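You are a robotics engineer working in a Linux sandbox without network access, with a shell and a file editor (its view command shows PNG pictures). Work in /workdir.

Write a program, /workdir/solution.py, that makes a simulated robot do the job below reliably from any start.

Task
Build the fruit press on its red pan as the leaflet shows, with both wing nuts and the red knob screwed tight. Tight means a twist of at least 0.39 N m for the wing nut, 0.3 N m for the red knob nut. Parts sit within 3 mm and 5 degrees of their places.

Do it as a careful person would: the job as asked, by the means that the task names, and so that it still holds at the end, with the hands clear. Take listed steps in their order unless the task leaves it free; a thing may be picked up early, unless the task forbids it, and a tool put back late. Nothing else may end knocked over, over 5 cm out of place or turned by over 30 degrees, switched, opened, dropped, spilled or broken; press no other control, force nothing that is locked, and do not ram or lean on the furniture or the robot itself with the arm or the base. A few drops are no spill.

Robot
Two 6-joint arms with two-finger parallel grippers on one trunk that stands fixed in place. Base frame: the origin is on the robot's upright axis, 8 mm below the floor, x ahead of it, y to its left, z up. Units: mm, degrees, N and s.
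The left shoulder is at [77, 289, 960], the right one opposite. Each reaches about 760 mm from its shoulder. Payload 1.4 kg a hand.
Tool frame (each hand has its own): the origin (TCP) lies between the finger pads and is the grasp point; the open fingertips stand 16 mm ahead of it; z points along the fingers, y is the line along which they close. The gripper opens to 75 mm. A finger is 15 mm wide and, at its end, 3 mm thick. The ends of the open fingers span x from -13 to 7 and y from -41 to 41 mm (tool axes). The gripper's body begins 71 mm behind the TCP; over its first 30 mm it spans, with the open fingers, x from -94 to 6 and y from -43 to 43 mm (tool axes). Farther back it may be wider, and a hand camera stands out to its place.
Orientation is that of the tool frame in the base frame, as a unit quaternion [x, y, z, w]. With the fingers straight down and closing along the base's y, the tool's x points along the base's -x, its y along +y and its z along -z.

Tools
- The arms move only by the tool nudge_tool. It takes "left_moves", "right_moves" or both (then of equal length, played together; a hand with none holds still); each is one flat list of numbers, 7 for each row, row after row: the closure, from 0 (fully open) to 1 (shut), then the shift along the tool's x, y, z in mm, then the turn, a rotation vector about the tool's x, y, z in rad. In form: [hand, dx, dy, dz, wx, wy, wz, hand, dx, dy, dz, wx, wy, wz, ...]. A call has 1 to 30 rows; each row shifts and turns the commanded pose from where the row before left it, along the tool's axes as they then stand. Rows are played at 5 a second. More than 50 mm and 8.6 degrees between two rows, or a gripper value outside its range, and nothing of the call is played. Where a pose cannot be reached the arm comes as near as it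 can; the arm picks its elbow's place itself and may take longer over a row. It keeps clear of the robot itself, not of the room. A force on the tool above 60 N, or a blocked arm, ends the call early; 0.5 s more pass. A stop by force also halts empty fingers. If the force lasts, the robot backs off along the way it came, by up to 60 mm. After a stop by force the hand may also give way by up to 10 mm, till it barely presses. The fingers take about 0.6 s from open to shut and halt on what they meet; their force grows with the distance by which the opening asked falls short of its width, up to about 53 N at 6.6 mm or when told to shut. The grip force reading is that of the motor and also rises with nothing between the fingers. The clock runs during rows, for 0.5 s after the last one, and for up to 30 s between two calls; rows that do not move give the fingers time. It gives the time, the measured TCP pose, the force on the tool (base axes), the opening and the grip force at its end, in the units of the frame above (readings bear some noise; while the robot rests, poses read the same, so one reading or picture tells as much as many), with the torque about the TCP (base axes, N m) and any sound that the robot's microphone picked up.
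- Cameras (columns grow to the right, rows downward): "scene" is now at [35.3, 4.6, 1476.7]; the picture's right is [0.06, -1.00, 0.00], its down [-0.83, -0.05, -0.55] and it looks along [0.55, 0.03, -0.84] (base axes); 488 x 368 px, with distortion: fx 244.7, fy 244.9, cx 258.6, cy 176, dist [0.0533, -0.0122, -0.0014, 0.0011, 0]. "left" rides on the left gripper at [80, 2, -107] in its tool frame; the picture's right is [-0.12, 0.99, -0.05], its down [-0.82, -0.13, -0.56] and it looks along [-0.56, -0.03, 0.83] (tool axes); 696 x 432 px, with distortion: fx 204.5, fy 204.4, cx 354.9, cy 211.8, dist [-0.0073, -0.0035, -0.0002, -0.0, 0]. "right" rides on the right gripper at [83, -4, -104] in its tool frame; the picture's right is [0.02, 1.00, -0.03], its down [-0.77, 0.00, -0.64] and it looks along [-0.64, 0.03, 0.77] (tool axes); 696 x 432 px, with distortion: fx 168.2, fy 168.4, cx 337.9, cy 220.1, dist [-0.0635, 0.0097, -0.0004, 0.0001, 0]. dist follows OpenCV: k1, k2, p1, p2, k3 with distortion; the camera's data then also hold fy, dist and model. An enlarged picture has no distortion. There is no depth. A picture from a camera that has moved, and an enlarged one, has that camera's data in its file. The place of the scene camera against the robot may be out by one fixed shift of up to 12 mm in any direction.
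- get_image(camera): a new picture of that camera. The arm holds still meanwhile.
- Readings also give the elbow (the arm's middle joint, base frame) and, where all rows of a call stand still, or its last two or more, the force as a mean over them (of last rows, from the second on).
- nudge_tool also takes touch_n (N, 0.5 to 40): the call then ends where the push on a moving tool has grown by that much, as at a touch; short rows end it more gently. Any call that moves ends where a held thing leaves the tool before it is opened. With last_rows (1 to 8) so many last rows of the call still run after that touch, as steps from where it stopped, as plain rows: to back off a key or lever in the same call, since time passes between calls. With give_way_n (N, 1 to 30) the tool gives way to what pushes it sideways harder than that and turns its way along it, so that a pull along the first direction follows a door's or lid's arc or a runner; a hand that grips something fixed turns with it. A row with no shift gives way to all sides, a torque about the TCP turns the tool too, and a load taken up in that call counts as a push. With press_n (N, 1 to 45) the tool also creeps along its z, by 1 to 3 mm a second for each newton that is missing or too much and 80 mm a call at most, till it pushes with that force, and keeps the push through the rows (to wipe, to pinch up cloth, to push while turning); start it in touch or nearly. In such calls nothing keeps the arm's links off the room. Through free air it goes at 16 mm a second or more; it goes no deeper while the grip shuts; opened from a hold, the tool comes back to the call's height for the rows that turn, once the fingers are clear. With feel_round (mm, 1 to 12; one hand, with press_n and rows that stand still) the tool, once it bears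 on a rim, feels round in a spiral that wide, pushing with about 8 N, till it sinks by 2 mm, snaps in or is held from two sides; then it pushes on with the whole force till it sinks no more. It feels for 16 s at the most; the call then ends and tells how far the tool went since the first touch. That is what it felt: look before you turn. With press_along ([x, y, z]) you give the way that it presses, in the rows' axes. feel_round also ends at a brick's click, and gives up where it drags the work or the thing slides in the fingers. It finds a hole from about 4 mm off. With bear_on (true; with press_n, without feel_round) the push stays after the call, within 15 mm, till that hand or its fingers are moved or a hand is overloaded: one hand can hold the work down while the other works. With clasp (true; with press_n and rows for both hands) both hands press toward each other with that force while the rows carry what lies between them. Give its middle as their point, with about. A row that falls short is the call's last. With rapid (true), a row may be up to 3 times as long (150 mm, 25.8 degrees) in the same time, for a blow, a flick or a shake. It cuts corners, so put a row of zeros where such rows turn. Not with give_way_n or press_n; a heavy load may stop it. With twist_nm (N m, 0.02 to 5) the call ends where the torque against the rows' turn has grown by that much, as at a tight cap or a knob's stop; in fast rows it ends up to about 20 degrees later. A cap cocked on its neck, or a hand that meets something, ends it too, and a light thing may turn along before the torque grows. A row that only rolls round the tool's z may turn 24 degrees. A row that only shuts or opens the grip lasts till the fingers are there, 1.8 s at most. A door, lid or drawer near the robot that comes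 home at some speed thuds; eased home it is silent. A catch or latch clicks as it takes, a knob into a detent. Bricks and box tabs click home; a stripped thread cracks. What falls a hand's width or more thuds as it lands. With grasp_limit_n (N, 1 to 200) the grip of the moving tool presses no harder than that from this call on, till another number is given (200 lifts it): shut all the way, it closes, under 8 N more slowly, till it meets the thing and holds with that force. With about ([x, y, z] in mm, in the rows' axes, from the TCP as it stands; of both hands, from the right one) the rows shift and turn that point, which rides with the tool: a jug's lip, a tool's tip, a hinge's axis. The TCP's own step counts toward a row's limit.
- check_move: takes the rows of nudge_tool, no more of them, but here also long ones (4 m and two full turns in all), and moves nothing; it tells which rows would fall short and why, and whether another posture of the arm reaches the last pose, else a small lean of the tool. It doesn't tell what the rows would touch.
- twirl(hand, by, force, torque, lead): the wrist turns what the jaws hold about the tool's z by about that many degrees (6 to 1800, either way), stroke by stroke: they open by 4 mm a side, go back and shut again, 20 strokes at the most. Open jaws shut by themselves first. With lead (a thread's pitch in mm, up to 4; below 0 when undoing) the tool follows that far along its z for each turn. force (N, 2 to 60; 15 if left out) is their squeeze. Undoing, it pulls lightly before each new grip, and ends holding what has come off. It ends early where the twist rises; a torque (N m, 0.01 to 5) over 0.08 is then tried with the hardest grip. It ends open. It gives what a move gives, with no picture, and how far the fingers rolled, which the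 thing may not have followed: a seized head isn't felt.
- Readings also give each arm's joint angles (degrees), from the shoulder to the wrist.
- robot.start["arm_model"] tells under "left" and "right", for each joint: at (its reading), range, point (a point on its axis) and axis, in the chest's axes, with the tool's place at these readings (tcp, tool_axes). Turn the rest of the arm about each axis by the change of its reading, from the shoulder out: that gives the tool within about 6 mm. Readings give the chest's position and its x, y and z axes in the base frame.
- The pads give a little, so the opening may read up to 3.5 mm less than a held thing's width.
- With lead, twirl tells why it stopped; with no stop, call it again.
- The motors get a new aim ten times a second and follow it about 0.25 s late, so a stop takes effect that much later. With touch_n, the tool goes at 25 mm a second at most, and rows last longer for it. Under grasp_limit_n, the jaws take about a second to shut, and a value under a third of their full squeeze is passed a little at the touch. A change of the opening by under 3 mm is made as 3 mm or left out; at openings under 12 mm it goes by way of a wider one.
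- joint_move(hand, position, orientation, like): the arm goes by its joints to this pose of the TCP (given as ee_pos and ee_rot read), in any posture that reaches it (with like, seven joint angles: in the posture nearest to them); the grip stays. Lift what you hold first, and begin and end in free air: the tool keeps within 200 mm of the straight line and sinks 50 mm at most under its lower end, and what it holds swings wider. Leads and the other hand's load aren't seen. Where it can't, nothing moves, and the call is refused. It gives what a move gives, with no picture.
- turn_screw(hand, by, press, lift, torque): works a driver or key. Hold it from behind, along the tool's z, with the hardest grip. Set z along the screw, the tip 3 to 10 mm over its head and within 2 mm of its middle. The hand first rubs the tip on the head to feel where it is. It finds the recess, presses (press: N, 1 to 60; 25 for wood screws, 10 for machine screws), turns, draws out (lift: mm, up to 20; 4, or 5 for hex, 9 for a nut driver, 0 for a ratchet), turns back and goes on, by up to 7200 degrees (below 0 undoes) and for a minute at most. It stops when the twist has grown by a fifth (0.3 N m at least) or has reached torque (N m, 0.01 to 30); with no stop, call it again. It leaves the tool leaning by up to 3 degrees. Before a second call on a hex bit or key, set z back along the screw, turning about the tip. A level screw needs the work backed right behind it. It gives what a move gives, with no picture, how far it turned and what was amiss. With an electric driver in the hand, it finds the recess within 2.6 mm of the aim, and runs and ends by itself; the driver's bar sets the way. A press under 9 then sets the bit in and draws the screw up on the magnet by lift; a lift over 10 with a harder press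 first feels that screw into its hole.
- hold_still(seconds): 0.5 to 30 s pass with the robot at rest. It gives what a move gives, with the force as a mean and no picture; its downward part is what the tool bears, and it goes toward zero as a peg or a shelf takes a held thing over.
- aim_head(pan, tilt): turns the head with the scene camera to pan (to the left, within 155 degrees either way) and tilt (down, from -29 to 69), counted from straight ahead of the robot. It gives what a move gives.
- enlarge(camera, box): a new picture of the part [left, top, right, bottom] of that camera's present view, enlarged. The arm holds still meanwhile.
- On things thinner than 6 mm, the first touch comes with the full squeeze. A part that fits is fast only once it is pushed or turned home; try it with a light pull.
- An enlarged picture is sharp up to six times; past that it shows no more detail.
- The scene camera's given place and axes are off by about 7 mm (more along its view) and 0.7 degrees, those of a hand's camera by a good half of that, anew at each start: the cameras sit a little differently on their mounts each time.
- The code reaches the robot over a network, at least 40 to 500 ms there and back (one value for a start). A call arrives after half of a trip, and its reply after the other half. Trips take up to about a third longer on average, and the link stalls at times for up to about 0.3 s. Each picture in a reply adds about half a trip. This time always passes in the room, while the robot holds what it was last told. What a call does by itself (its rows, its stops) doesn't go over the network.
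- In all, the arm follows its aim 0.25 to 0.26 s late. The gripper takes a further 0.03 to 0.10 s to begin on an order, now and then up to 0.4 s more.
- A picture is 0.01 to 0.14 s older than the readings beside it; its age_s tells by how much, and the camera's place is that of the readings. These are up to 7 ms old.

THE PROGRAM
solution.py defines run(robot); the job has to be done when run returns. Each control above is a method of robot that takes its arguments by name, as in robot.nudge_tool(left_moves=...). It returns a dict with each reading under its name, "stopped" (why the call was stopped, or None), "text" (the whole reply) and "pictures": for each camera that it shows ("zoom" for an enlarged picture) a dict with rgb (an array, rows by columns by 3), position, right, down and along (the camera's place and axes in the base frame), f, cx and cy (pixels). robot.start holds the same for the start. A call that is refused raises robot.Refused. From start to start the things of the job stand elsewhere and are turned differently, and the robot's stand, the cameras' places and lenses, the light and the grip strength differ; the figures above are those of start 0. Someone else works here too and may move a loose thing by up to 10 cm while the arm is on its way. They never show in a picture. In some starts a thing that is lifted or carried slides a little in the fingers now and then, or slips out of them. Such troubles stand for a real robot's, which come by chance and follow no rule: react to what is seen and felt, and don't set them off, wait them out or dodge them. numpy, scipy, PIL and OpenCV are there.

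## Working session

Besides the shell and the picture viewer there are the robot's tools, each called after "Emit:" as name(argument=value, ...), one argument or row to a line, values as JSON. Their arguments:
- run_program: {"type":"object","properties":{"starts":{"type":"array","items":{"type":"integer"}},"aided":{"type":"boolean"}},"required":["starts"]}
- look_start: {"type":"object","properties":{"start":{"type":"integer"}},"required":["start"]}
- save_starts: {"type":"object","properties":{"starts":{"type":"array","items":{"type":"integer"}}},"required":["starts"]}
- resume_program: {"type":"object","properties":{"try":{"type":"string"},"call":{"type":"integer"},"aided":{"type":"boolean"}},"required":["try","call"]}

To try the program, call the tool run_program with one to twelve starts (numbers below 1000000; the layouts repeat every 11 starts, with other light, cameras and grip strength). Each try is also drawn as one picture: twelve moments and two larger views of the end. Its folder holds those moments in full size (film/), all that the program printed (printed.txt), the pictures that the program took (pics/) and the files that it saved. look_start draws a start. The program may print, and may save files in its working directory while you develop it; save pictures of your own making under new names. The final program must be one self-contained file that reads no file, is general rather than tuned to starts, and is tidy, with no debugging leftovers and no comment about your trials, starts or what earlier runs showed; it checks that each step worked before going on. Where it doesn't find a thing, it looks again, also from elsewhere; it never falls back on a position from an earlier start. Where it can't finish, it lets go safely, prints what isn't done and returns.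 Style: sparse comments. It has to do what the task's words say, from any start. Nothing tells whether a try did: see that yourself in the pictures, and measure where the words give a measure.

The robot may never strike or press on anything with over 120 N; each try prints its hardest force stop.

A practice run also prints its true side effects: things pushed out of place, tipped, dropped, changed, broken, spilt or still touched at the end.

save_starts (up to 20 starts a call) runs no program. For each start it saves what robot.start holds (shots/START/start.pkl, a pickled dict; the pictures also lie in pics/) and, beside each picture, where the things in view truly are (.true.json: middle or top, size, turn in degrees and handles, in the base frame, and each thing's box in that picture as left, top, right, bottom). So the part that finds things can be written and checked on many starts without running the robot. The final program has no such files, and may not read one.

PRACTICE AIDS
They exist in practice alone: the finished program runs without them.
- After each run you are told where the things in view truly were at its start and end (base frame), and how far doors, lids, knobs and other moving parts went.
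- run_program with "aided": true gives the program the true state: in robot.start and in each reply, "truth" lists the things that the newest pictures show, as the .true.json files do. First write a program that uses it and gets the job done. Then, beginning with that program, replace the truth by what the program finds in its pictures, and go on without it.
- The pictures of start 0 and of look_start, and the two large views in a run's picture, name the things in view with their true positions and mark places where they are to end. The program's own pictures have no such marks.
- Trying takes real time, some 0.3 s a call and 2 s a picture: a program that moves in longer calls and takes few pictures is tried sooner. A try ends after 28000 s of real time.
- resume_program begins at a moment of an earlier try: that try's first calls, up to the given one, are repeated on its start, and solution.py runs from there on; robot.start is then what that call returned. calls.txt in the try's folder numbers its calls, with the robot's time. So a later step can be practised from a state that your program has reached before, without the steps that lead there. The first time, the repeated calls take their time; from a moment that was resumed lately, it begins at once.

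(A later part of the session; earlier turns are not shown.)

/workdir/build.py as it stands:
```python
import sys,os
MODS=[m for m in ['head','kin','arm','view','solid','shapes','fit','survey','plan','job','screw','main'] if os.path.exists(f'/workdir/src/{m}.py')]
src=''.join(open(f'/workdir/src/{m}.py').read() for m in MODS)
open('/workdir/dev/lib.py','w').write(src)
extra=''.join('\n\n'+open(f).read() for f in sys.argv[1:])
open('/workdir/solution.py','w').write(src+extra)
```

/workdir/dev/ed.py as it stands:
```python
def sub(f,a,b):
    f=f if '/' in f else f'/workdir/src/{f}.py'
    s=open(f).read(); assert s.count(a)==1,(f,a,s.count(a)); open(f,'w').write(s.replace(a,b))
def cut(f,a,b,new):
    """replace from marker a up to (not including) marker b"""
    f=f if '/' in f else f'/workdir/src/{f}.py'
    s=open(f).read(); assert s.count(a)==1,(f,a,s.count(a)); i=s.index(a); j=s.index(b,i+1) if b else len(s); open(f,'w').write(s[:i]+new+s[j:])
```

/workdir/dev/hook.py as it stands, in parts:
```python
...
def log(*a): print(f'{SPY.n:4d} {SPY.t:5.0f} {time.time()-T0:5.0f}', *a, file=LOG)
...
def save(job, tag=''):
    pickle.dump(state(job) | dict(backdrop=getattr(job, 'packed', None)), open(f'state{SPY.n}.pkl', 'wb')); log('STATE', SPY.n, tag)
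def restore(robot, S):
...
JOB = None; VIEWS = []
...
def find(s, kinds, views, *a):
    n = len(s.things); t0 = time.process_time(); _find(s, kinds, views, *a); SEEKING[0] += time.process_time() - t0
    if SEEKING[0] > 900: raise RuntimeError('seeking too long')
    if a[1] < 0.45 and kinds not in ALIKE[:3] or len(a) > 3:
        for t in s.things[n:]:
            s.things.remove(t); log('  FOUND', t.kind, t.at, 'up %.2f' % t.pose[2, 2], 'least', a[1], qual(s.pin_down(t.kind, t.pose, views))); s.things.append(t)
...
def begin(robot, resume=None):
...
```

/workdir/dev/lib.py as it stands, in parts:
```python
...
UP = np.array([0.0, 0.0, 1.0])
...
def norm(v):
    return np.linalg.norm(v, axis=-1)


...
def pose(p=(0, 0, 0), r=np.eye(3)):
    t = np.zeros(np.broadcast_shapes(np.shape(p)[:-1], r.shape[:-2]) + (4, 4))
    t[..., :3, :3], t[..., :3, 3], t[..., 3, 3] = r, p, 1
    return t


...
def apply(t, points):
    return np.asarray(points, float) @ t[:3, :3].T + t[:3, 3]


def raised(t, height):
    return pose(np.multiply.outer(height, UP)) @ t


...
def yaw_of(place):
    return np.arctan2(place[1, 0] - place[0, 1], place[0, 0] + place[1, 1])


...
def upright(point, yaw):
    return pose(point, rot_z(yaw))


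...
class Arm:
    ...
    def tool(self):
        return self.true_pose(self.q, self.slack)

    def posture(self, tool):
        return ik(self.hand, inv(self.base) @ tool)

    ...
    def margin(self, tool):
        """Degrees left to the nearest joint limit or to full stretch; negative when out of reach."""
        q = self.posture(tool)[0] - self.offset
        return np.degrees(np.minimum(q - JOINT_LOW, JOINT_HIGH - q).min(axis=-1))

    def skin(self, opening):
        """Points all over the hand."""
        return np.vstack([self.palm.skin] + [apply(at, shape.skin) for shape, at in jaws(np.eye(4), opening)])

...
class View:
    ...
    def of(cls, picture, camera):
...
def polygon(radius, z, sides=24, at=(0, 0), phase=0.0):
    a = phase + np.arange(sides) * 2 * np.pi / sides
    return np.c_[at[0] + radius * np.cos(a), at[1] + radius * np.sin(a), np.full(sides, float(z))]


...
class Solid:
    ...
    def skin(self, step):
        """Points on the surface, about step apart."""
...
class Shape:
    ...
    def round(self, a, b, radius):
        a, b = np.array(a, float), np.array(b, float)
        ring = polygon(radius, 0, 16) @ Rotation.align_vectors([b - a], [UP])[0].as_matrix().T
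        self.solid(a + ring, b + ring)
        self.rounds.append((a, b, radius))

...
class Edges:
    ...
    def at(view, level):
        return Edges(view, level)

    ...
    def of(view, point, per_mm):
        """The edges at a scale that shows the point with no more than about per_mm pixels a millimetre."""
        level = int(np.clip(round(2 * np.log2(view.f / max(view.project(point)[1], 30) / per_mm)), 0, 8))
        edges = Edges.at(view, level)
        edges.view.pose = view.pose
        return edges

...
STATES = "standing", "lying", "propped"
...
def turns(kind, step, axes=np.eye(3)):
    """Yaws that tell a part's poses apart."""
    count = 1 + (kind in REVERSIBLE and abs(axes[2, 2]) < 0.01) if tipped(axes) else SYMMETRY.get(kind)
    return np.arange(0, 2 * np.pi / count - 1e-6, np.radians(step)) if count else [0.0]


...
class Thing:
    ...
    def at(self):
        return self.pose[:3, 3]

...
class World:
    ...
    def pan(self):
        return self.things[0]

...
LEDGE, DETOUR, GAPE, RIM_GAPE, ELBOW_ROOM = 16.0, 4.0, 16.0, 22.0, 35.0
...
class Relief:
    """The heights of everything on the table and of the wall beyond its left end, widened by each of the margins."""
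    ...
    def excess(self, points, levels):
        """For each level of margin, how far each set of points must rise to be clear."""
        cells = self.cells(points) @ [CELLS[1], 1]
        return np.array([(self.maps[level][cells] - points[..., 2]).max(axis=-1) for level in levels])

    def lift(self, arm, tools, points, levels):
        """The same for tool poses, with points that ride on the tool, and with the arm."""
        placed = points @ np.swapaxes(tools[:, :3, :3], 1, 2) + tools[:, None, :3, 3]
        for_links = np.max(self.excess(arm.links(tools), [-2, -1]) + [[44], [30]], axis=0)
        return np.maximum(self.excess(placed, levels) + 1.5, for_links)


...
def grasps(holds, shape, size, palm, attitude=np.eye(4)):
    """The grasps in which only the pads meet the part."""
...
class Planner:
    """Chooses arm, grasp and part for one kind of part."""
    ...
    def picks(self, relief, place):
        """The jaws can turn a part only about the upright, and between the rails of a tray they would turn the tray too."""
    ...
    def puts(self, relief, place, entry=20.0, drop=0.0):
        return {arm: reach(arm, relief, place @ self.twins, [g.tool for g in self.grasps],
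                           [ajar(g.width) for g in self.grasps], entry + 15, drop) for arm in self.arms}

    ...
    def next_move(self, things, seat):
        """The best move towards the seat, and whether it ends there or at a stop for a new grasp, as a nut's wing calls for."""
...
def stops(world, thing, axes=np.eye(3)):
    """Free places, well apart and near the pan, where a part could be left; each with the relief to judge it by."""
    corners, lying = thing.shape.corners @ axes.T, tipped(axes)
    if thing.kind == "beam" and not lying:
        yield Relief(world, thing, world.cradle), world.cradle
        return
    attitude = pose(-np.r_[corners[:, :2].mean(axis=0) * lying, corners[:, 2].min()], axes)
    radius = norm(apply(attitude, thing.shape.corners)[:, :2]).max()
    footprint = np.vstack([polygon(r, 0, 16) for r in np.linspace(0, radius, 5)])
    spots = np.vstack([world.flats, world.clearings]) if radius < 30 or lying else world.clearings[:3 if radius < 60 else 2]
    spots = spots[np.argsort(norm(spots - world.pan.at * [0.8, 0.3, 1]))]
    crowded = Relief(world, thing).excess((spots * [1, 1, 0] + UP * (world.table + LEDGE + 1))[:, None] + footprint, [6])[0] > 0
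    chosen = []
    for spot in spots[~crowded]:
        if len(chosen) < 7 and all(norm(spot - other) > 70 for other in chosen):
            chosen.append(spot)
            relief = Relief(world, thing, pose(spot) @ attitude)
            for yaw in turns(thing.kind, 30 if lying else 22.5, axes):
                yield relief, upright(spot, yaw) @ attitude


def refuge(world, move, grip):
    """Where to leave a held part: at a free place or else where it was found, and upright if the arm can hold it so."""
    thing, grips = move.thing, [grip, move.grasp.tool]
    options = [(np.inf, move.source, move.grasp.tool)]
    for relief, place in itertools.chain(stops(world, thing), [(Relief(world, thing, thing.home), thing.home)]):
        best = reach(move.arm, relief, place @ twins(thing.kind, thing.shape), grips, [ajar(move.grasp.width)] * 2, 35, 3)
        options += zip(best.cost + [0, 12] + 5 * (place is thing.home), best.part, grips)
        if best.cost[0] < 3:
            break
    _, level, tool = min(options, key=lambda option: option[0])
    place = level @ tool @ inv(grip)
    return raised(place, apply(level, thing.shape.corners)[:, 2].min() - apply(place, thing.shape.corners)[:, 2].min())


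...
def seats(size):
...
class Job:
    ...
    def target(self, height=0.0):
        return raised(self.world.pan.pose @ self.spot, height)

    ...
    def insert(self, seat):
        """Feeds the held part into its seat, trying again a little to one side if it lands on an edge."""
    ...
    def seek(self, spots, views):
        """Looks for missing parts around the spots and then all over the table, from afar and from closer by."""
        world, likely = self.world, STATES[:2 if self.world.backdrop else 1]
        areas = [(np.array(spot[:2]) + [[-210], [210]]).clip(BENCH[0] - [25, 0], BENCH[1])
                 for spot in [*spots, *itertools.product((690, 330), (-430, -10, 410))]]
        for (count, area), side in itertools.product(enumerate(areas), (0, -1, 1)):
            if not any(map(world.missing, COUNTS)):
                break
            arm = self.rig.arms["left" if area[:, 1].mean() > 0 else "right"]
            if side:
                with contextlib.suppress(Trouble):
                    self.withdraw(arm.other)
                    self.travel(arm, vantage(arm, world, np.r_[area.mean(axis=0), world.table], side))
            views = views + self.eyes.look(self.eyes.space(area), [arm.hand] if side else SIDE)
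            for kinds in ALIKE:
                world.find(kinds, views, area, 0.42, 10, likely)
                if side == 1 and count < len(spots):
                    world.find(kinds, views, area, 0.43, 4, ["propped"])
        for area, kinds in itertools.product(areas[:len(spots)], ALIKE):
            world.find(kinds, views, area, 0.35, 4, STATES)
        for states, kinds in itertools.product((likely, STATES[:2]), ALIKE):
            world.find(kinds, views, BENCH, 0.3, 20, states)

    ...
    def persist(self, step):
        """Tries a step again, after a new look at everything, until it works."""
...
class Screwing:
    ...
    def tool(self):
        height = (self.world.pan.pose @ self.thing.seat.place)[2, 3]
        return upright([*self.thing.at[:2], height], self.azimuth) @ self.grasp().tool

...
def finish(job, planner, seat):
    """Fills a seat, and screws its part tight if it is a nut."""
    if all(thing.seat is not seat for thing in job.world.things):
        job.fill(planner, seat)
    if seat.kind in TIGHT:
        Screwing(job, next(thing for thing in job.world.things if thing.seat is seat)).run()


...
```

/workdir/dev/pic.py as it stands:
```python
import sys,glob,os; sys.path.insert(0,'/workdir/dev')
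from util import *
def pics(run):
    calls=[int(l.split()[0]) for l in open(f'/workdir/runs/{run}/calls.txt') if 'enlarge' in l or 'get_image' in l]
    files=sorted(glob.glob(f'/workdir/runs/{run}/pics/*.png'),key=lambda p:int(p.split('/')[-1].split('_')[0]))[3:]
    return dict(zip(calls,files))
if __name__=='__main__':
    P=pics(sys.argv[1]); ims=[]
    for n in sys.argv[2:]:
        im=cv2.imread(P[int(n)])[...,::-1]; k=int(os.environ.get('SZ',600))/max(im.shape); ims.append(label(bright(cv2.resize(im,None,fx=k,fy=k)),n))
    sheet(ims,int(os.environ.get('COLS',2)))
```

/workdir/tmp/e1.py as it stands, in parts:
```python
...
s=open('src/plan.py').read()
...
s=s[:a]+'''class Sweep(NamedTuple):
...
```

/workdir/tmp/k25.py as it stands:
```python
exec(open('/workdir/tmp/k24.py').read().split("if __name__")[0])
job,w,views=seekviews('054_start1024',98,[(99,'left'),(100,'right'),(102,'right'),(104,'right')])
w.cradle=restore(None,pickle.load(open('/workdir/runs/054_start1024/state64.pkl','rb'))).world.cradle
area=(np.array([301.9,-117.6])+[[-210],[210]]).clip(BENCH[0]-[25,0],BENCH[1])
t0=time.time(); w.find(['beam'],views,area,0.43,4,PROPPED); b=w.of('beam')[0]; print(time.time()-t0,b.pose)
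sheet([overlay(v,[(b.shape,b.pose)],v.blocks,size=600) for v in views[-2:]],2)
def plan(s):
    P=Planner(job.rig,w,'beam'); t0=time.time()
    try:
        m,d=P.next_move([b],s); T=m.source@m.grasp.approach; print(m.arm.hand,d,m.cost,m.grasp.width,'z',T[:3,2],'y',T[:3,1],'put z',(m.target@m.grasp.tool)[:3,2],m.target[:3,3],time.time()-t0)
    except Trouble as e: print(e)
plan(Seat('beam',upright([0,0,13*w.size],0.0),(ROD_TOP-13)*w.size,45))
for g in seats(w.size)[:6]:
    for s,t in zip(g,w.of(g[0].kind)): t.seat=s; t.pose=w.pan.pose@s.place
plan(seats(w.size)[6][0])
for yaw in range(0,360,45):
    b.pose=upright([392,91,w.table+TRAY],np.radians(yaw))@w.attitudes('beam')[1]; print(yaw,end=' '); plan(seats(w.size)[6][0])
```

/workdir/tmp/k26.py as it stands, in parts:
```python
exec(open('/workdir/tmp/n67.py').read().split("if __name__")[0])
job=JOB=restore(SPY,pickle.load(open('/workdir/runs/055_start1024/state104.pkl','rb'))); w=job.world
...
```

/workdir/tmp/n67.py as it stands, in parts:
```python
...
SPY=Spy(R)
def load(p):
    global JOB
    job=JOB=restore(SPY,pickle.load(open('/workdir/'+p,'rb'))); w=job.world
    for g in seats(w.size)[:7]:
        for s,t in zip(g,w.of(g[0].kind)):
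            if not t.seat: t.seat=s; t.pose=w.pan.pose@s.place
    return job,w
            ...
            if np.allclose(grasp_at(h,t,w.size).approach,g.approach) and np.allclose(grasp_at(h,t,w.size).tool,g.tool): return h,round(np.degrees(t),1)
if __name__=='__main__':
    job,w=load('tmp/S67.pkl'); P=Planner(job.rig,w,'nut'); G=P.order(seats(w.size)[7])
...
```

```bash
cd /workdir; tail -4 /tmp/bash_jobs.1000/9db72a84fa99/stdout; cat /tmp/bash_jobs.1000/9db72a84fa99/rc; grep -h "FOUND" runs/03[5-9]*/log.txt runs/04*/log.txt | cut -c1-110 | tail -30; python3 - <<'E'
import sys; sys.path.insert(0,'/workdir/dev')
from pic import pics
import json
P=pics('054_start1024')
for k in P:
    if k>98: j=json.load(open(P[k][:-4]+'.json')); print(k,j['position'],j['along'])
E
```

```text
nut [('standing', '3s', ('0.20', [440.0, -303.0, 744.0])), ('lying', '14s', ('0.23', [429.0, -287.0, 752.0])), ('propped', '128s', ('0.32', [440.0, -306.0, 746.0]))]
knob [('standing', '0s', ('0.25', [316.0, -297.0, 750.0])), ('lying', '8s', ('0.27', [261.0, -306.0, 766.0])), ('propped', '55s', ('0.40', [264.0, -315.0, 750.0]))]
handle [('standing', '4s', ('0.10', [450.0, -400.0, 749.0])), ('lying', '0s', None), ('propped', '66s', ('0.20', [139.0, -417.0, 759.0]))]
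beam [('standing', '3s', None), ('lying', '7s', None), ('propped', '116s', ('0.20', [403.0, -274.0, 765.0]))]
0
  64   113   280   FOUND handle [ 176.3 -545.   756.7] up 1.00 least 0.36 q0.53 s2.7
  60    95   254   FOUND handle [ 351.9 -475.4  737.9] up 1.00 least 0.36 q0.49 s5.5
  60    95   272   FOUND nut [273.3 -76.  737.5] up 1.00 least 0.36 q0.48 s5.8
 460   747  1069   FOUND long sleeve [ 471.4 -109.8  737.8] up 1.00 least 0.42 q0.22 s0.2
 730  1301  1647   FOUND nut [367.9  85.6 736.6] up 1.00 least 0.42 q0.59 s3.0
  64   113   324   FOUND handle [ 176.2 -545.8  755.9] up 1.00 least 0.36 q0.53 s2.7
 417   836  1116   FOUND handle [ 193.9 -521.9  754.1] up 1.00 least 0.42 q0.58 s1.4
  60    95   283   FOUND handle [ 351.9 -474.4  738.7] up 1.00 least 0.36 q0.48 s5.4
  60    95   309   FOUND nut [273.2 -75.1 737.8] up 1.00 least 0.36 q0.47 s5.8
  60    95   313   FOUND short sleeve [ 485.2 -415.   740.3] up 1.00 least 0.36 q0.64 s3.2
 454   746  1087   FOUND hoop [453.8 189.2 739.6] up 1.00 least 0.42 q0.56 s2.6
 512   983  1293   FOUND handle [ 312.8 -442.2  751.5] up 1.00 least 0.42 q0.62 s1.7
  60   111   309   FOUND stave [ 463.3 -474.8  737.2] up 1.00 least 0.36 q0.62 s5.0
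  64   113   402   FOUND handle [ 176.2 -545.   756.7] up 1.00 least 0.36 q0.54 s2.7
  60   110   413   FOUND handle [ 327.2 -486.5  747.5] up 1.00 least 0.36 q0.49 s5.5
  60   110  1065   FOUND nut [206.5 -22.8 746.5] up 1.00 least 0.36 q0.51 s6.0
  60   112   404   FOUND stave [ 562.6 -232.6  745.2] up 1.00 least 0.36 q0.58 s5.6
  60   112   410   FOUND long sleeve [ 546.4 -189.   745.2] up 1.00 least 0.36 q0.59 s5.5
  60   112  1047   FOUND nut [342.5  20.6 752.7] up 1.00 least 0.36 q0.57 s5.7
  60   112  1060   FOUND stave [ 534.5 -160.2  752.6] up 1.00 least 0.36 q0.57 s5.8
  87   161   512   FOUND ring [384.  410.4 752.3] up 1.00 least 0.42 q0.60 s2.6
  64    96   479   FOUND handle [ 176.6 -545.2  752.1] up 1.00 least 0.36 q0.50 s4.0
  93   156   540   FOUND ring [287.2 176.4 751.8] up 1.00 least 0.42 q0.77 s2.0
 701  1125  1731   FOUND nut [166.6 -53.6 753.3] up 1.00 least 0.42 q0.70 s1.3
  87   153   547   FOUND ring [367.  163.3 740.5] up 1.00 least 0.42 q0.61 s2.6
 518   828  1375   FOUND plate [ 387.8 -341.4  741.1] up 1.00 least 0.42 q0.77 s1.9
 544  1036  1483   FOUND plate [ 388.9 -144.6  739.5] up 1.00 least 0.42 q0.68 s2.7
 755  1456  2433   FOUND nut [ 269.2 -211.7  732. ] up 1.00 least 0.42 q0.58 s3.0
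 601  1155  1666   FOUND hoop [510.  343.6 745.1] up 1.00 least 0.42 q0.52 s2.8
  64   105   593   FOUND handle [ 178.4 -551.8  752.9] up 1.00 least 0.36 q0.51 s3.2
99 [314.2, 355.5, 1062.4] [0.1783, -0.984, -0.0046]
100 [232.7, -614.5, 1050.8] [0.8806, 0.4587, 0.1188]
102 [75.8, -116.4, 1088.3] [0.96, 0.0223, -0.2788]
104 [232.6, -380.3, 1085.3] [0.4393, 0.8576, -0.2675]
105 [314.2, 355.5, 1062.4] [0.1783, -0.984, -0.0046]
106 [232.6, -380.3, 1085.3] [0.4393, 0.8576, -0.2675]
108 [374.7, -134.7, 1080.4] [0.761, -0.5911, -0.2674]
110 [286.8, -606.6, 1084.5] [0.9271, 0.2616, -0.2684]
111 [314.2, 355.5, 1062.4] [0.1784, -0.984, -0.0046]
112 [286.8, -606.6, 1084.5] [0.9271, 0.2616, -0.2684]
114 [255.8, 42.8, 1086.2] [0.9628, -0.0174, -0.2698]
116 [471.0, -385.4, 1081.1] [0.5806, 0.7719, -0.2591]
117 [471.0, -385.4, 1081.1] [0.5806, 0.7719, -0.2591]
124 [341.3, 84.7, 1080.1] [0.8063, 0.5027, -0.3116]
128 [168.1, -213.9, 1082.9] [0.6961, -0.6668, -0.2663]
130 [75.2, -484.2, 1088.9] [0.9593, 0.0337, -0.2804]
131 [313.8, 358.4, 1062.1] [0.1853, -0.9827, -0.0111]
132 [75.2, -484.2, 1088.9] [0.9593, 0.0337, -0.2804]
134 [93.1, -140.8, 1086.9] [0.8484, 0.4677, -0.248]
136 [295.1, -334.7, 1085.5] [0.2561, 0.9312, -0.2595]
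137 [295.1, -334.7, 1085.5] [0.2561, 0.9312, -0.2595]
141 [84.0, 425.1, 1081.4] [0.9513, 0.0846, -0.2965]
143 [167.8, 198.4, 1085.1] [0.7701, 0.5551, -0.3143]
```

```bash
cd /workdir && python3 - <<'E'
import sys; sys.path.insert(0,'dev')
from ed import *
sub('job','''                if side == 1 and count < len(spots):
                    world.find(kinds, views, area, 0.43, 4, ["propped"])
''','')
sub('job','for (count, area), side in itertools.product(enumerate(areas), (0, -1, 1)):','for area, side in itertools.product(areas, (0, -1, 1)):')
sub('job','area, 0.35, 4, STATES)','area, 0.39, 4, STATES[2:])')
E
cat > tmp/t23.py <<'E'
def run(robot):
    job=begin(robot); w=job.world
    try:
        job.persist(job.survey)
        P=Planner(job.rig,w,'ring'); s=seats(w.size)[0][0]
        job.persist(lambda: finish(job,P,s)); print('DONE')
    except Exception as e:
        log(traceback.format_exc()); print('FAILED',repr(e)); save(job)
E
sed -i 's/SEEKING\[0\] > 900/SEEKING[0] > 1500/' dev/hook.py; python3 build.py dev/hook.py tmp/t23.py
```

```text
(no output)
```

Emit:
run_program(
  starts=[72],
  aided=true,
)

```text
start 72: the program ran to its end; ended at 232 s after 115 calls; force stops 0; side effects: none; picture: runs/059_start72/film.png
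truly, at the start (base frame, mm): press pan middle [425.0, -86.0, 840.0], turned -73.0 degrees; foot ring middle [263.0, 181.0, 758.0], turned 102.0 degrees; oak stave middle [455.0, -322.0, 799.0], turned 100.0 degrees; oak stave middle [443.0, -365.0, 799.0], turned 108.0 degrees; oak stave middle [423.0, -481.0, 799.0], turned -101.0 degrees; oak stave middle [486.0, -497.0, 799.0], turned 100.0 degrees; oak stave middle [587.0, -330.0, 794.0], turned -129.0 degrees; oak stave middle [639.0, -475.0, 794.0], turned 77.0 degrees; oak stave middle [687.0, -505.0, 794.0], turned -2.0 degrees; oak stave middle [592.0, -382.0, 794.0], turned -15.0 degrees; long sleeve middle [389.0, -352.0, 782.0], turned -137.0 degrees; short sleeve middle [350.0, -280.0, 767.0], turned -17.0 degrees; long sleeve middle [414.0, -377.0, 782.0], turned -14.0 degrees; short sleeve middle [415.0, -529.0, 772.0], turned 76.0 degrees; top hoop middle [413.0, 221.0, 758.0], turned -93.0 degrees; press plate middle [313.0, -362.0, 815.0], turned -52.0 degrees
truly, at the end (base frame, mm): press pan middle [425.0, -86.0, 840.0], turned -73.0 degrees; foot ring middle [434.0, -83.0, 771.0], turned -73.0 degrees; oak stave middle [455.0, -322.0, 799.0], turned 100.0 degrees; oak stave middle [443.0, -365.0, 799.0], turned 108.0 degrees; oak stave middle [423.0, -481.0, 799.0], turned -101.0 degrees; oak stave middle [486.0, -497.0, 799.0], turned 100.0 degrees; oak stave middle [587.0, -330.0, 794.0], turned -129.0 degrees; oak stave middle [639.0, -475.0, 794.0], turned 77.0 degrees; oak stave middle [687.0, -505.0, 794.0], turned -2.0 degrees; oak stave middle [592.0, -382.0, 794.0], turned -15.0 degrees; long sleeve middle [389.0, -352.0, 782.0], turned -137.0 degrees; short sleeve middle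 [350.0, -280.0, 767.0], turned -17.0 degrees; long sleeve middle [414.0, -377.0, 782.0], turned -14.0 degrees; short sleeve middle [415.0, -529.0, 772.0], turned 76.0 degrees; top hoop middle [413.0, 221.0, 758.0], turned -93.0 degrees; press plate middle [313.0, -362.0, 815.0], turned -52.0 degrees
60 no arm can bring a ring to its place
DONE
```

```bash
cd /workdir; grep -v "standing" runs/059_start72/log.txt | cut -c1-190
```

```text
  60   102   195 survey size 1.055 21
  60   102   195 STATE 60 surveyed
  60   102   196 TROUBLE no arm can bring a ring to its place [75.0, 75.0] ['persist', '<lambda>', 'finish', 'fill', 'next_move']
  60   102   196 STATE 60 to recover
  78   149   230     PRESS MOVED [423.3 -86.7 764.6] 105.9
  78   149   230     anchor q0.62 s3.0 [-0. -0.  0.][ 0.  0. -0.]
  78   149   234 STATE 78 recovered
  78   149   234 MOVE ring [255.5 179.3 751.2] right direct cost 9.5 tilt 23 w 18.6 short 0.0
  85   173   249     WATCH [3.6 0.5 4.8] [0.  1.5 0. ] 0.60/1.8 0.71/1.0 0.72/1.0
  91   183   256     descended [-0.8  1.1 -0. ][-0.1 -0.1 -0. ] [-0.4 -0.9  0.3]
  92   184   258     shut 18.5
  92   184   258     gripped 18.5 [-1.1  1.3  0.1] [ 0.   1.4 -0.6]
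  97   193   269     PRESS MOVED [421.7 -86.9 765.7] 106.1
  97   193   269     anchor q0.57 s1.1 [ 0. -0.  0.][-0.  0.  0.]
  97   193   271     in_hand q0.65 s2.0 [ 0.4  0.1 -1.6][0.1 0.5 0.4]
 101   203   283     aimed [0.3 0.1 0.4] [ 2.5  2.5 -1.9]
 102   206   287     sink 163.1 [ 0.  -0.  -0.3] [ 0.3  0.5 -2.2] 18.5
 103   208   290     sink 130.2 [-0.6  0.8  0.2] [ 0.5  0.1 -1.6] 18.5
 104   210   293     sink 97.3 [-0.7  0.2  0.1] [ 0.1  0.2 -2.9] 18.5
 105   212   296     sink 64.3 [-0.9  0.5  0.8] [-0.8  0.7 -3.5] 18.5
 106   214   298     sink 31.4 [-0.9  0.5  0.1] [-0.1  0.3 -2. ] 18.5
 107   216   301     sink -1.5 [-0.9  0.4  0.5] [-0.8 -0.8 -2. ] 18.5
 112   220   306     PRESS MOVED [422.9 -86.6 764.7] 106.7
 112   220   306     anchor q0.49 s1.4 [0. 0. 0.][-0. -0.  0.]
 112   220   308   SEATED ring q0.58 s2.1 [-0.1  0.3  0.3][-0.3 -0.2  0. ]
 115   232   314 STATE 115 
```

```bash
cd /workdir; grep -H "MOVE ring\|MOVE hoop" runs/04[0-6]*/log.txt | sed 's|runs/||; s|/log.txt:||' | awk '{s=$1; sub(/.*start/,"",s); $2=$3=$4=""; print s%11, $0}' | sort -n | cut -c1-120; cat > tmp/k75.py <<'E'
exec(open('/workdir/tmp/n67.py').read().split("if __name__")[0])
job=JOB=restore(SPY,pickle.load(open('/workdir/runs/059_start72/state60.pkl','rb'))); w=job.world
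P=Planner(job.rig,w,'ring'); s=seats(w.size)[0][0]; t=w.of('ring')[0]
pu=P.puts(Relief(w),w.pan.pose@s.place,s.entry,s.drop); pk=P.picks(Relief(w,t,t.pose),t.pose)
for a in P.arms: print(a.hand,'pick',np.isfinite(pk[a].cost).sum(),pk[a].cost.min(),'put',np.isfinite(pu[a].cost).sum(),pu[a].cost.min(),'both',(pk[a].cost+pu[a].cost).min(),np.degrees(a.offset))
print(len(list(stops(w,t))),w.clearings,w.plinth[:3,3]); print(w.clutter[norm(w.clutter[:,:2]-t.at[:2])<200])
E
python3 tmp/k75.py
```

```text
0 040_start33    MOVE hoop [408.3 365.6 751.2] left direct cost 2.7 tilt 30 w 2.7 short 20.0
0 040_start33    MOVE ring [567.9 380.7 752.5] left direct cost 0.8 tilt 38 w 17.5 short 0.0
0 045_start44    MOVE hoop [404.6 364.4 749.6] left direct cost 2.7 tilt 30 w 2.7 short 19.9
0 045_start44    MOVE ring [564.3 378.5 750.6] left direct cost 0.7 tilt 38 w 17.6 short 0.0
1 040_start34    MOVE hoop [424.2 138.5 757.5] right direct cost 2.5 tilt 15 w 2.8 short 21.0
1 040_start34    MOVE ring [264.5 157.9 758.2] right direct cost 3.3 tilt 30 w 18.2 short 0.0
1 042_start34    MOVE hoop [424.5 139.1 757. ] right direct cost 2.5 tilt 15 w 2.8 short 21.0
1 042_start34    MOVE ring [264.5 158.6 757.5] right direct cost 3.3 tilt 30 w 18.2 short 0.0
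1 043_start34    MOVE hoop [424.1 138.5 757. ] right direct cost 2.6 tilt 15 w 2.8 short 21.3
1 043_start34    MOVE ring [264. 157.8 757.4] right direct cost 3.3 tilt 30 w 18.2 short 0.0
1 045_start45    MOVE hoop [422.6 139. 752. ] right direct cost 2.5 tilt 15 w 2.8 short 20.5
1 045_start45    MOVE ring [262.5 158.2 752.6] right direct cost 3.3 tilt 30 w 18.2 short 0.0
1 045_start45    MOVE ring [287.2 176.4 751.8] right direct cost 2.3 tilt 15 w 18.2 short 0.0
1 046_start56    MOVE hoop [427. 132.6 751.6] right direct cost 2.5 tilt 15 w 2.8 short 21.0
1 046_start56    MOVE ring [266.4 151.9 753.3] right direct cost 3.3 tilt 30 w 18.2 short 0.0
2 040_start35    MOVE ring [333.2 142.3 738.7] right direct cost 1.3 tilt 38 w 17.8 short 0.0
2 042_start35    MOVE hoop [453.8 189.2 739.6] left direct cost 3.2 tilt 45 w 2.7 short 19.7
2 042_start35    MOVE hoop [506.8 151.2 736.8] left direct cost 3.0 tilt 38 w 2.7 short 20.1
2 042_start35    MOVE ring [333.1 142.9 738.9] right direct cost 1.3 tilt 38 w 17.8 short 0.0
2 045_start46    MOVE hoop [510. 149.3 739.2] left direct cost 3.0 tilt 38 w 2.7 short 20.4
2 045_start46    MOVE ring [336.8 141.6 740.3] right direct cost 0.6 tilt 38 w 17.8 short 0.0
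2 045_start46    MOVE ring [367. 163.3 740.5] left direct cost 2.5 tilt 45 w 17.8 short 0.0
3 040_start36    MOVE hoop [529.1 424.1 737.1] left direct cost 2.7 tilt 23 w 2.9 short 21.4
3 040_start36    MOVE ring [367.6 400.7 737.8] left direct cost 0.8 tilt 38 w 18.9 short 0.0
3 045_start47    MOVE hoop [529.1 421.4 737.6] left direct cost 2.7 tilt 23 w 2.9 short 21.5
3 045_start47    MOVE ring [368.1 398. 737.6] left direct cost 0.8 tilt 38 w 18.8 short 0.0
4 042_start37    MOVE hoop [437.8 202.3 752.4] left direct cost 2.8 tilt 30 w 2.7 short 20.6
4 042_start37    MOVE ring [282. 208.8 752.9] right direct cost 2.4 tilt 15 w 17.8 short 0.0
4 042_start37    MOVE ring [282. 208.8 752.9] right direct cost 2.6 tilt 30 w 17.8 short 0.0
4 046_start48    MOVE hoop [441.5 199.3 748.5] left direct cost 2.8 tilt 30 w 2.7 short 20.4
4 046_start48    MOVE ring [285.6 205.5 749.2] right direct cost 2.4 tilt 15 w 17.8 short 0.0
4 046_start48    MOVE ring [285.6 205.5 749.2] right direct cost 2.6 tilt 30 w 17.8 short 0.0
5 042_start38    MOVE hoop [517.8 161.8 736.7] left direct cost 3.5 tilt 45 w 2.8 short 21.2
5 042_start38    MOVE ring [362.7 174.5 737.6] right direct cost 6.0 tilt 30 w 18.4 short 0.0
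5 046_start49    MOVE hoop [514.3 163. 732.3] left direct cost 3.4 tilt 45 w 2.8 short 20.9
5 046_start49    MOVE ring [359. 175.5 733.1] left direct cost 3.8 tilt 45 w 18.5 short 0.0
6 043_start39    MOVE hoop [404.8 218.3 746.1] right direct cost 2.9 tilt 30 w 2.9 short 21.5
6 043_start39    MOVE ring [254.4 179.2 747.6] right direct cost 9.3 tilt 23 w 18.6 short 0.0
6 046_start50    MOVE hoop [401.6 222.2 755. ] left direct cost 2.8 tilt 30 w 2.9 short 20.9
6 046_start50    MOVE ring [252. 183.1 755.7] right direct cost 9.4 tilt 23 w 18.7 short 0.0
7 043_start40    MOVE hoop [518.6 437.2 745.1] left direct cost 2.8 tilt 30 w 2.7 short 20.5
7 043_start40    MOVE ring [366. 419.1 745.4] left direct cost 0.6 tilt 38 w 17.8 short 0.0
7 046_start51    MOVE hoop [510. 343.6 745.1] left direct cost 2.8 tilt 30 w 2.7 short 20.9
7 046_start51    MOVE hoop [519.2 433.6 743.2] left direct cost 2.8 tilt 30 w 2.7 short 20.7
7 046_start51    MOVE ring [366.2 415.2 744.3] left direct cost 0.6 tilt 38 w 17.8 short 0.0
8 045_start41    MOVE hoop [535.9 412.5 751.6] left direct cost 2.8 tilt 30 w 2.8 short 20.5
8 045_start41    MOVE ring [376.6 380.6 751.9] left direct cost 0.6 tilt 38 w 18.4 short 0.0
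8 045_start41    MOVE ring [384. 410.4 752.3] left direct cost 2.6 tilt 38 w 18.4 short 0.0
8 046_start52    MOVE hoop [538. 410.6 747. ] left direct cost 2.9 tilt 30 w 2.8 short 20.6
8 046_start52    MOVE ring [377.4 377.9 748.4] left direct cost 0.6 tilt 38 w 18.4 short 0.0
9 043_start42    MOVE ring [303.9 429.5 752.3] left direct cost 1.0 tilt 38 w 17.5 short 0.0
9 045_start42    MOVE hoop [464.3 447.5 750.5] left direct cost 2.4 tilt 15 w 2.7 short 20.0
9 045_start42    MOVE ring [304.1 430.2 751.9] left direct cost 1.0 tilt 38 w 17.5 short 0.0
9 046_start53    MOVE hoop [453.5 447.8 752.6] left direct cost 2.4 tilt 15 w 2.7 short 19.9
9 046_start53    MOVE ring [293.9 429.9 753.4] left direct cost 1.0 tilt 38 w 17.5 short 0.0
10 043_start43    MOVE hoop [517.2 445.4 753.3] left direct cost 2.7 tilt 30 w 2.7 short 20.3
10 043_start43    MOVE ring [356.1 427.6 753.9] left direct cost 0.6 tilt 38 w 17.7 short 0.0
left pick 85 0.0 put 22 0.0 both 14.068053456047732 [-0.   0.3  0.1 -1.5  1.1 -1.4]
right pick 43 0.0 put 34 0.0 both 15.684809900775521 [-0.   0.4 -0.1  4.   1.7  0.1]
0 [[ 255.5  179.3  751.2]
 [ 405.4  217.3  750.4]
 [ 299.4 -364.3  751.1]] [153.5  -0.4 858.5]
[]
```

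```bash
cd /workdir && cat >> tmp/k75.py <<'E'
try: m,d=P.next_move([t],s); print(m.arm.hand,m.cost,d)
except Trouble as e: print(e)
R0=Relief(w,t,t.pose); R1=Relief(w)
for a in P.arms:
    tot=pk[a].cost+pu[a].cost
    for k in np.argsort(tot)[:4]:
        g=P.grasps[k]; A=pk[a].part[k]@g.tool; B=pu[a].part[k]@g.tool
        print(a.hand,'%.1f %.1f g %.1f'%(pk[a].cost[k],pu[a].cost[k],g.cost),'margins',np.array([a.margin(A),a.margin(raised(A,35)),a.margin(B),a.margin(raised(B,s.entry+15))]),np.degrees(a.posture(A)[0]),np.degrees(a.posture(raised(B,s.entry+15))[0]),R0.lift(a,A[None],a.skin(g.opening),range(5))[:,0],A[:3,3])
print(len(P.grasps), sorted({(round(np.degrees(np.arcsin(-g.tool[2,0])))) for g in P.grasps}))
E
python3 tmp/k75.py; cat runs/059_start72/printed.txt
```

```text
left pick 85 0.0 put 22 0.0 both 14.068053456047732 [-0.   0.3  0.1 -1.5  1.1 -1.4]
right pick 43 0.0 put 34 0.0 both 15.684809900775521 [-0.   0.4 -0.1  4.   1.7  0.1]
0 [[ 255.5  179.3  751.2]
 [ 405.4  217.3  750.4]
 [ 299.4 -364.3  751.1]] [153.5  -0.4 858.5]
[]
left 15.327456100978463 True
left 12.0 2.1 g 1.3 margins [20.5 21.9 47.5 41.8] [  0.1  22.8 147.6  -3.4  51.3  72. ] [-33.   37.1  70.   30.1  33.8  29.5] [-0.  10.8 10.8 10.8 13.5] [308.1 197.4 769.4]
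left 12.0 2.2 g 2.2 margins [20.2 21.6 48.  39.1] [ -2.1  22.8 147.9  -6.4  50.8  68.6] [-33.8  38.8  67.2  30.8  33.3  28.8] [-0.  10.8 10.8 10.8 10.8] [309.9 188.1 769.4]
left 1.0 inf g 1.4 margins [ 11.2  11.1   3.4 -31.2] [-23.1  27.6 124.7  34.9  30.1 102.4] [ -51.7   63.2   13.8  114.7  -27.  -112.6] [-2.8 -2.8 -2.8 -2.8 -2.8] [298.8 145.  771.7]
left 0.0 inf g 4.0 margins [ 21.7  21.6  10.8 -25.9] [-32.   24.3 127.6  29.4  15.8  91.8] [ -46.5   61.4   13.8  109.4  -13.5 -105.2] [-2.8 -2.8 -2.8 -2.8 -2.8] [297.6 143.2 771.9]
right 0.0 15.7 g 0.9 margins [22.  17.8 43.2  2.1] [62.1 65.7 49.9 57.3 -0.2  5.8] [ 25.2  44.5  43.2  86.9  -4.6 -32.9] [-2.7 -2.7 -2.7 -2.7 -2.7] [294.8 139.1 771.6]
right inf inf g 4.0 margins [14.7  9.4 60.8 21.4] [74.  69.2 42.6 54.1  3.5 17.3] [ 38.2  25.1  73.9  67.6  -5.8 -19.4] [19.3 19.3 19.3 26.1 44.5] [213.3 215.4 771.9]
right inf inf g 1.4 margins [49.9 47.7 46.9 42.6] [75.6 52.7 77.8 21.1  8.6 17.4] [ 35.6  11.2  95.1  46.4 -11.8 -19.7] [53.9 53.9 53.9 53.9 59. ] [212.2 213.6 771.7]
right inf inf g 1.9 margins [35.5 32.5 55.7 32.1] [74.8 59.1 63.4 36.3  6.  17.5] [ 36.9  17.8  85.   56.9  -8.7 -19.7] [36.  36.  39.3 42.8 52.2] [212.7 214.5 771.9]
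162 [-22, -15, -7, 0, 7, 15, 23, 30, 38, 45, 53, 60, 68]
60 no arm can bring a ring to its place
DONE
```

```bash
cd /workdir && python3 - <<'E'
import sys; sys.path.insert(0,'dev')
from ed import *
cut('plan','    footprint = np.vstack([polygon(r, 0, 16)','def refuge','''    core = np.vstack([polygon(r, 0, 16) for r in np.linspace(0, min(radius, 50), 5)])
    spots = np.vstack([world.flats, world.clearings]) if radius < 30 or lying else world.clearings[:3 if radius < 60 else 2]
    others, chosen = Relief(world, thing), []
    clear = lambda points, level: others.excess(points * [1, 1, 0] + UP * (world.table + LEDGE + 1), [level])[0] <= 0
    for spot in spots[np.argsort(norm(spots - world.pan.at * [0.8, 0.3, 1]))]:
        if len(chosen) < 7 and all(norm(spot - other) > 70 for other in chosen) and clear(spot + core, 6):
            places = upright(spot, turns(thing.kind, 30 if lying else 22.5, axes)) @ attitude
            if places := [place for place in places if clear(apply(place, thing.shape.skin), 4)]:
                chosen.append(spot)
                yield from itertools.product([Relief(world, thing, pose(spot) @ attitude)], places)


''')
E
python3 build.py
cat > tmp/k76.py <<'E'
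exec(open('/workdir/tmp/n67.py').read().split("if __name__")[0])
import glob
for r in '059_start72 043_start39 046_start50 038_start28 042_start38 046_start48 045_start45'.split():
    job=JOB=restore(SPY,pickle.load(open(min(glob.glob(f'/workdir/runs/{r}/state*.pkl'),key=lambda p:int(p.split('state')[1][:-4])),'rb'))); w=job.world
    P=Planner(job.rig,w,'ring'); s=seats(w.size)[0][0]; t=w.of('ring')[0]; print(r,len(list(stops(w,t))),'yaw %.0f'%np.degrees(yaw_of(t.pose)),[len(list(stops(w,w.of(k)[0]))) for k in ('stave','nut','handle','plate','long sleeve')])
    for _ in range(3):
        m,d=P.next_move([t],s); print('   ',m.arm.hand,d,'%.1f'%m.cost,m.target[:3,3],'%.0f -> %.0f'%(np.degrees(yaw_of(m.source)),np.degrees(yaw_of(m.target))))
        if d: break
        t.pose=m.target
E
python3 tmp/k76.py; grep -h -A8 "MOVE ring" runs/046_start48/log.txt | grep -v standing | head -12 | cut -c1-200
```

```text
059_start72 4 yaw 101 [48, 24, 0, 0, 7]
    left False 0.0 [255.5 179.3 751.2] -79 -> -113
    right True 3.3 [419.3 -85.7 767.5] -113 -> 103
043_start39 4 yaw 101 [32, 24, 0, 0, 7]
    left False 0.0 [254.4 179.2 747.6] -79 -> -113
    left True 4.4 [424.4 -86.2 759.7] -113 -> 106
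046_start50 4 yaw 102 [32, 24, 0, 0, 7]
    left False 0.0 [252.  183.1 755.7] -78 -> 68
    left True 4.4 [422.6 -82.  767.9] -113 -> 106
038_start28 4 yaw 101 [32, 24, 0, 0, 7]
    left False 0.0 [251.  177.1 755.8] -79 -> -113
    left True 4.6 [419.8 -88.9 768.3] -113 -> 106
042_start38 5 yaw 49 [56, 56, 0, 1, 7]
    right True 6.0 [ 503.9 -160.1  749.8] 49 -> 100
046_start48 5 yaw 96 [48, 48, 0, 0, 7]
    right True 2.4 [457.6 -62.5 760.7] 96 -> 91
045_start45 6 yaw 109 [56, 40, 0, 0, 7]
    right True 3.3 [ 386.8 -152.   764.6] 109 -> 84
  60    96   608 MOVE ring [285.6 205.5 749.2] right direct cost 2.4 tilt 15 w 17.8 short 0.0
  67   144   634     WATCH [0.9 0.  0.9] [ 0.4  0.6 -0.3] 0.12/1.0 0.47/1.2 0.66/1.1
  67   144   634 TROUBLE a nut has been moved [75.0, 28.8] ['<lambda>', 'finish', 'fill', 'pick', 'approach']
  67   144   634 STATE 67 to recover
  85   156   653     anchor q0.67 s1.0 [-0.4 -0.1  1.2][-0.  -0.  -0.1]
--
  85   156   655 MOVE ring [285.6 205.5 749.2] right direct cost 2.6 tilt 30 w 17.8 short 0.0
  91   173   666     WATCH [ 1.2 -0.1 -0.9] [-0.1 -0.6  0.6] 0.56/1.2 0.71/1.1
  96   179   672     descended [-0.3  0.1 -0.1][-0.  -0.1 -0.2] [-1.2 -0.5  0.7]
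  97   181   674     shut 17.6
  97   181   674     gripped 17.6 [-0.2  0.2  0.8] [-0.3  1.2  1.8]
 101   185   682     anchor q0.53 s1.2 [0.6 0.5 0.6][-0.   0.   0.1]
```

```bash
cd /workdir && grep -H "MOVE" runs/04[3-6]*/log.txt | sed 's|runs/||; s|/log.txt:||' | awk '{for(i=1;i<=NF;i++) if($i=="cost") c=$(i+1); if(c>8.5){s=$1; sub(/.*start/,"",s); $2=$3=$4=""; print s%11, $0}}' | sort -n | cut -c1-120
```

```text
0 045_start44    MOVE stave [ 459.5 -122.9 750. ] left direct cost 8.6 tilt 45 w 31.5 short 5.4
0 045_start44    PRESS MOVED [566.9 79.4 763.7] 83.1
1 043_start34    MOVE nut [ 171.6 -231.7 756.7] right STAGE cost 9.3 tilt -15 w 19.5 short 0.0
1 045_start45    MOVE nut [ 171.2 -231.5 751.9] right direct cost 13.4 tilt -15 w 19.5 short 0.0
1 045_start45    MOVE nut [181.9 -54.9 753.1] left direct cost 9.2 tilt 45 w 43.5 short 0.0
1 045_start45    MOVE nut [182.1 -54.9 752.6] right direct cost 10.3 tilt -30 w 43.5 short 0.0
1 046_start56    MOVE nut [ 174. -237.6 752.7] right direct cost 13.1 tilt -15 w 19.5 short 0.0
1 046_start56    MOVE nut [185.3 -60.8 752.8] left direct cost 9.2 tilt 45 w 43.5 short 0.0
6 043_start39    MOVE ring [254.4 179.2 747.6] right direct cost 9.3 tilt 23 w 18.6 short 0.0
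6 046_start50    MOVE ring [252. 183.1 755.7] right direct cost 9.4 tilt 23 w 18.7 short 0.0
6 046_start50    PRESS MOVED [421.7 -82. 769.7] 106.4
8 045_start41    MOVE stave [508.9 -98.4 752.1] left direct cost 12.4 tilt 53 w 33.1 short 5.2
8 045_start41    PRESS MOVED [575.7 120.1 766.3] 96.2
```

```bash
cd /workdir && python3 build.py; awk 'length>130{print FILENAME": "FNR}' solution.py; grep -n "open(\|pickle\|truth\|FLAT\|PROPPED" solution.py; python3 -c "import solution"; sed -i "s/PROPPED/STATES[2:]/; s/w.attitudes('beam')\[1\]/w.attitudes('beam','lying')[0]/" tmp/k25.py; timeout 400 python3 tmp/k25.py | tail -10 | cut -c1-60; cp solution.py tmp/sol_060.py
```

```text
left True 9.101256272063072 11.381049975223014 z [ 0.5  0.  
left False 6.199291585354227 14.898829058473765 z [ 0.4  0. 
0 left True 2.0304515444823186 14.898829058473765 z [-0.   0
45 left True 2.0304515444823186 14.898829058473765 z [-0.1  
90 left True 2.0304515444823186 14.898829058473765 z [-0.1 -
135 left True 2.0304515444823186 14.898829058473765 z [-0.1 
180 left True 3.837310309155713 11.381049975223014 z [ 0.  -
225 right True 8.400110703727991 14.898829058473765 z [ 0.2 
270 right True 9.69986137534486 14.898829058473765 z [ 0.2 -
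315 left True 2.0304515444823186 14.898829058473765 z [ 0.1 
```

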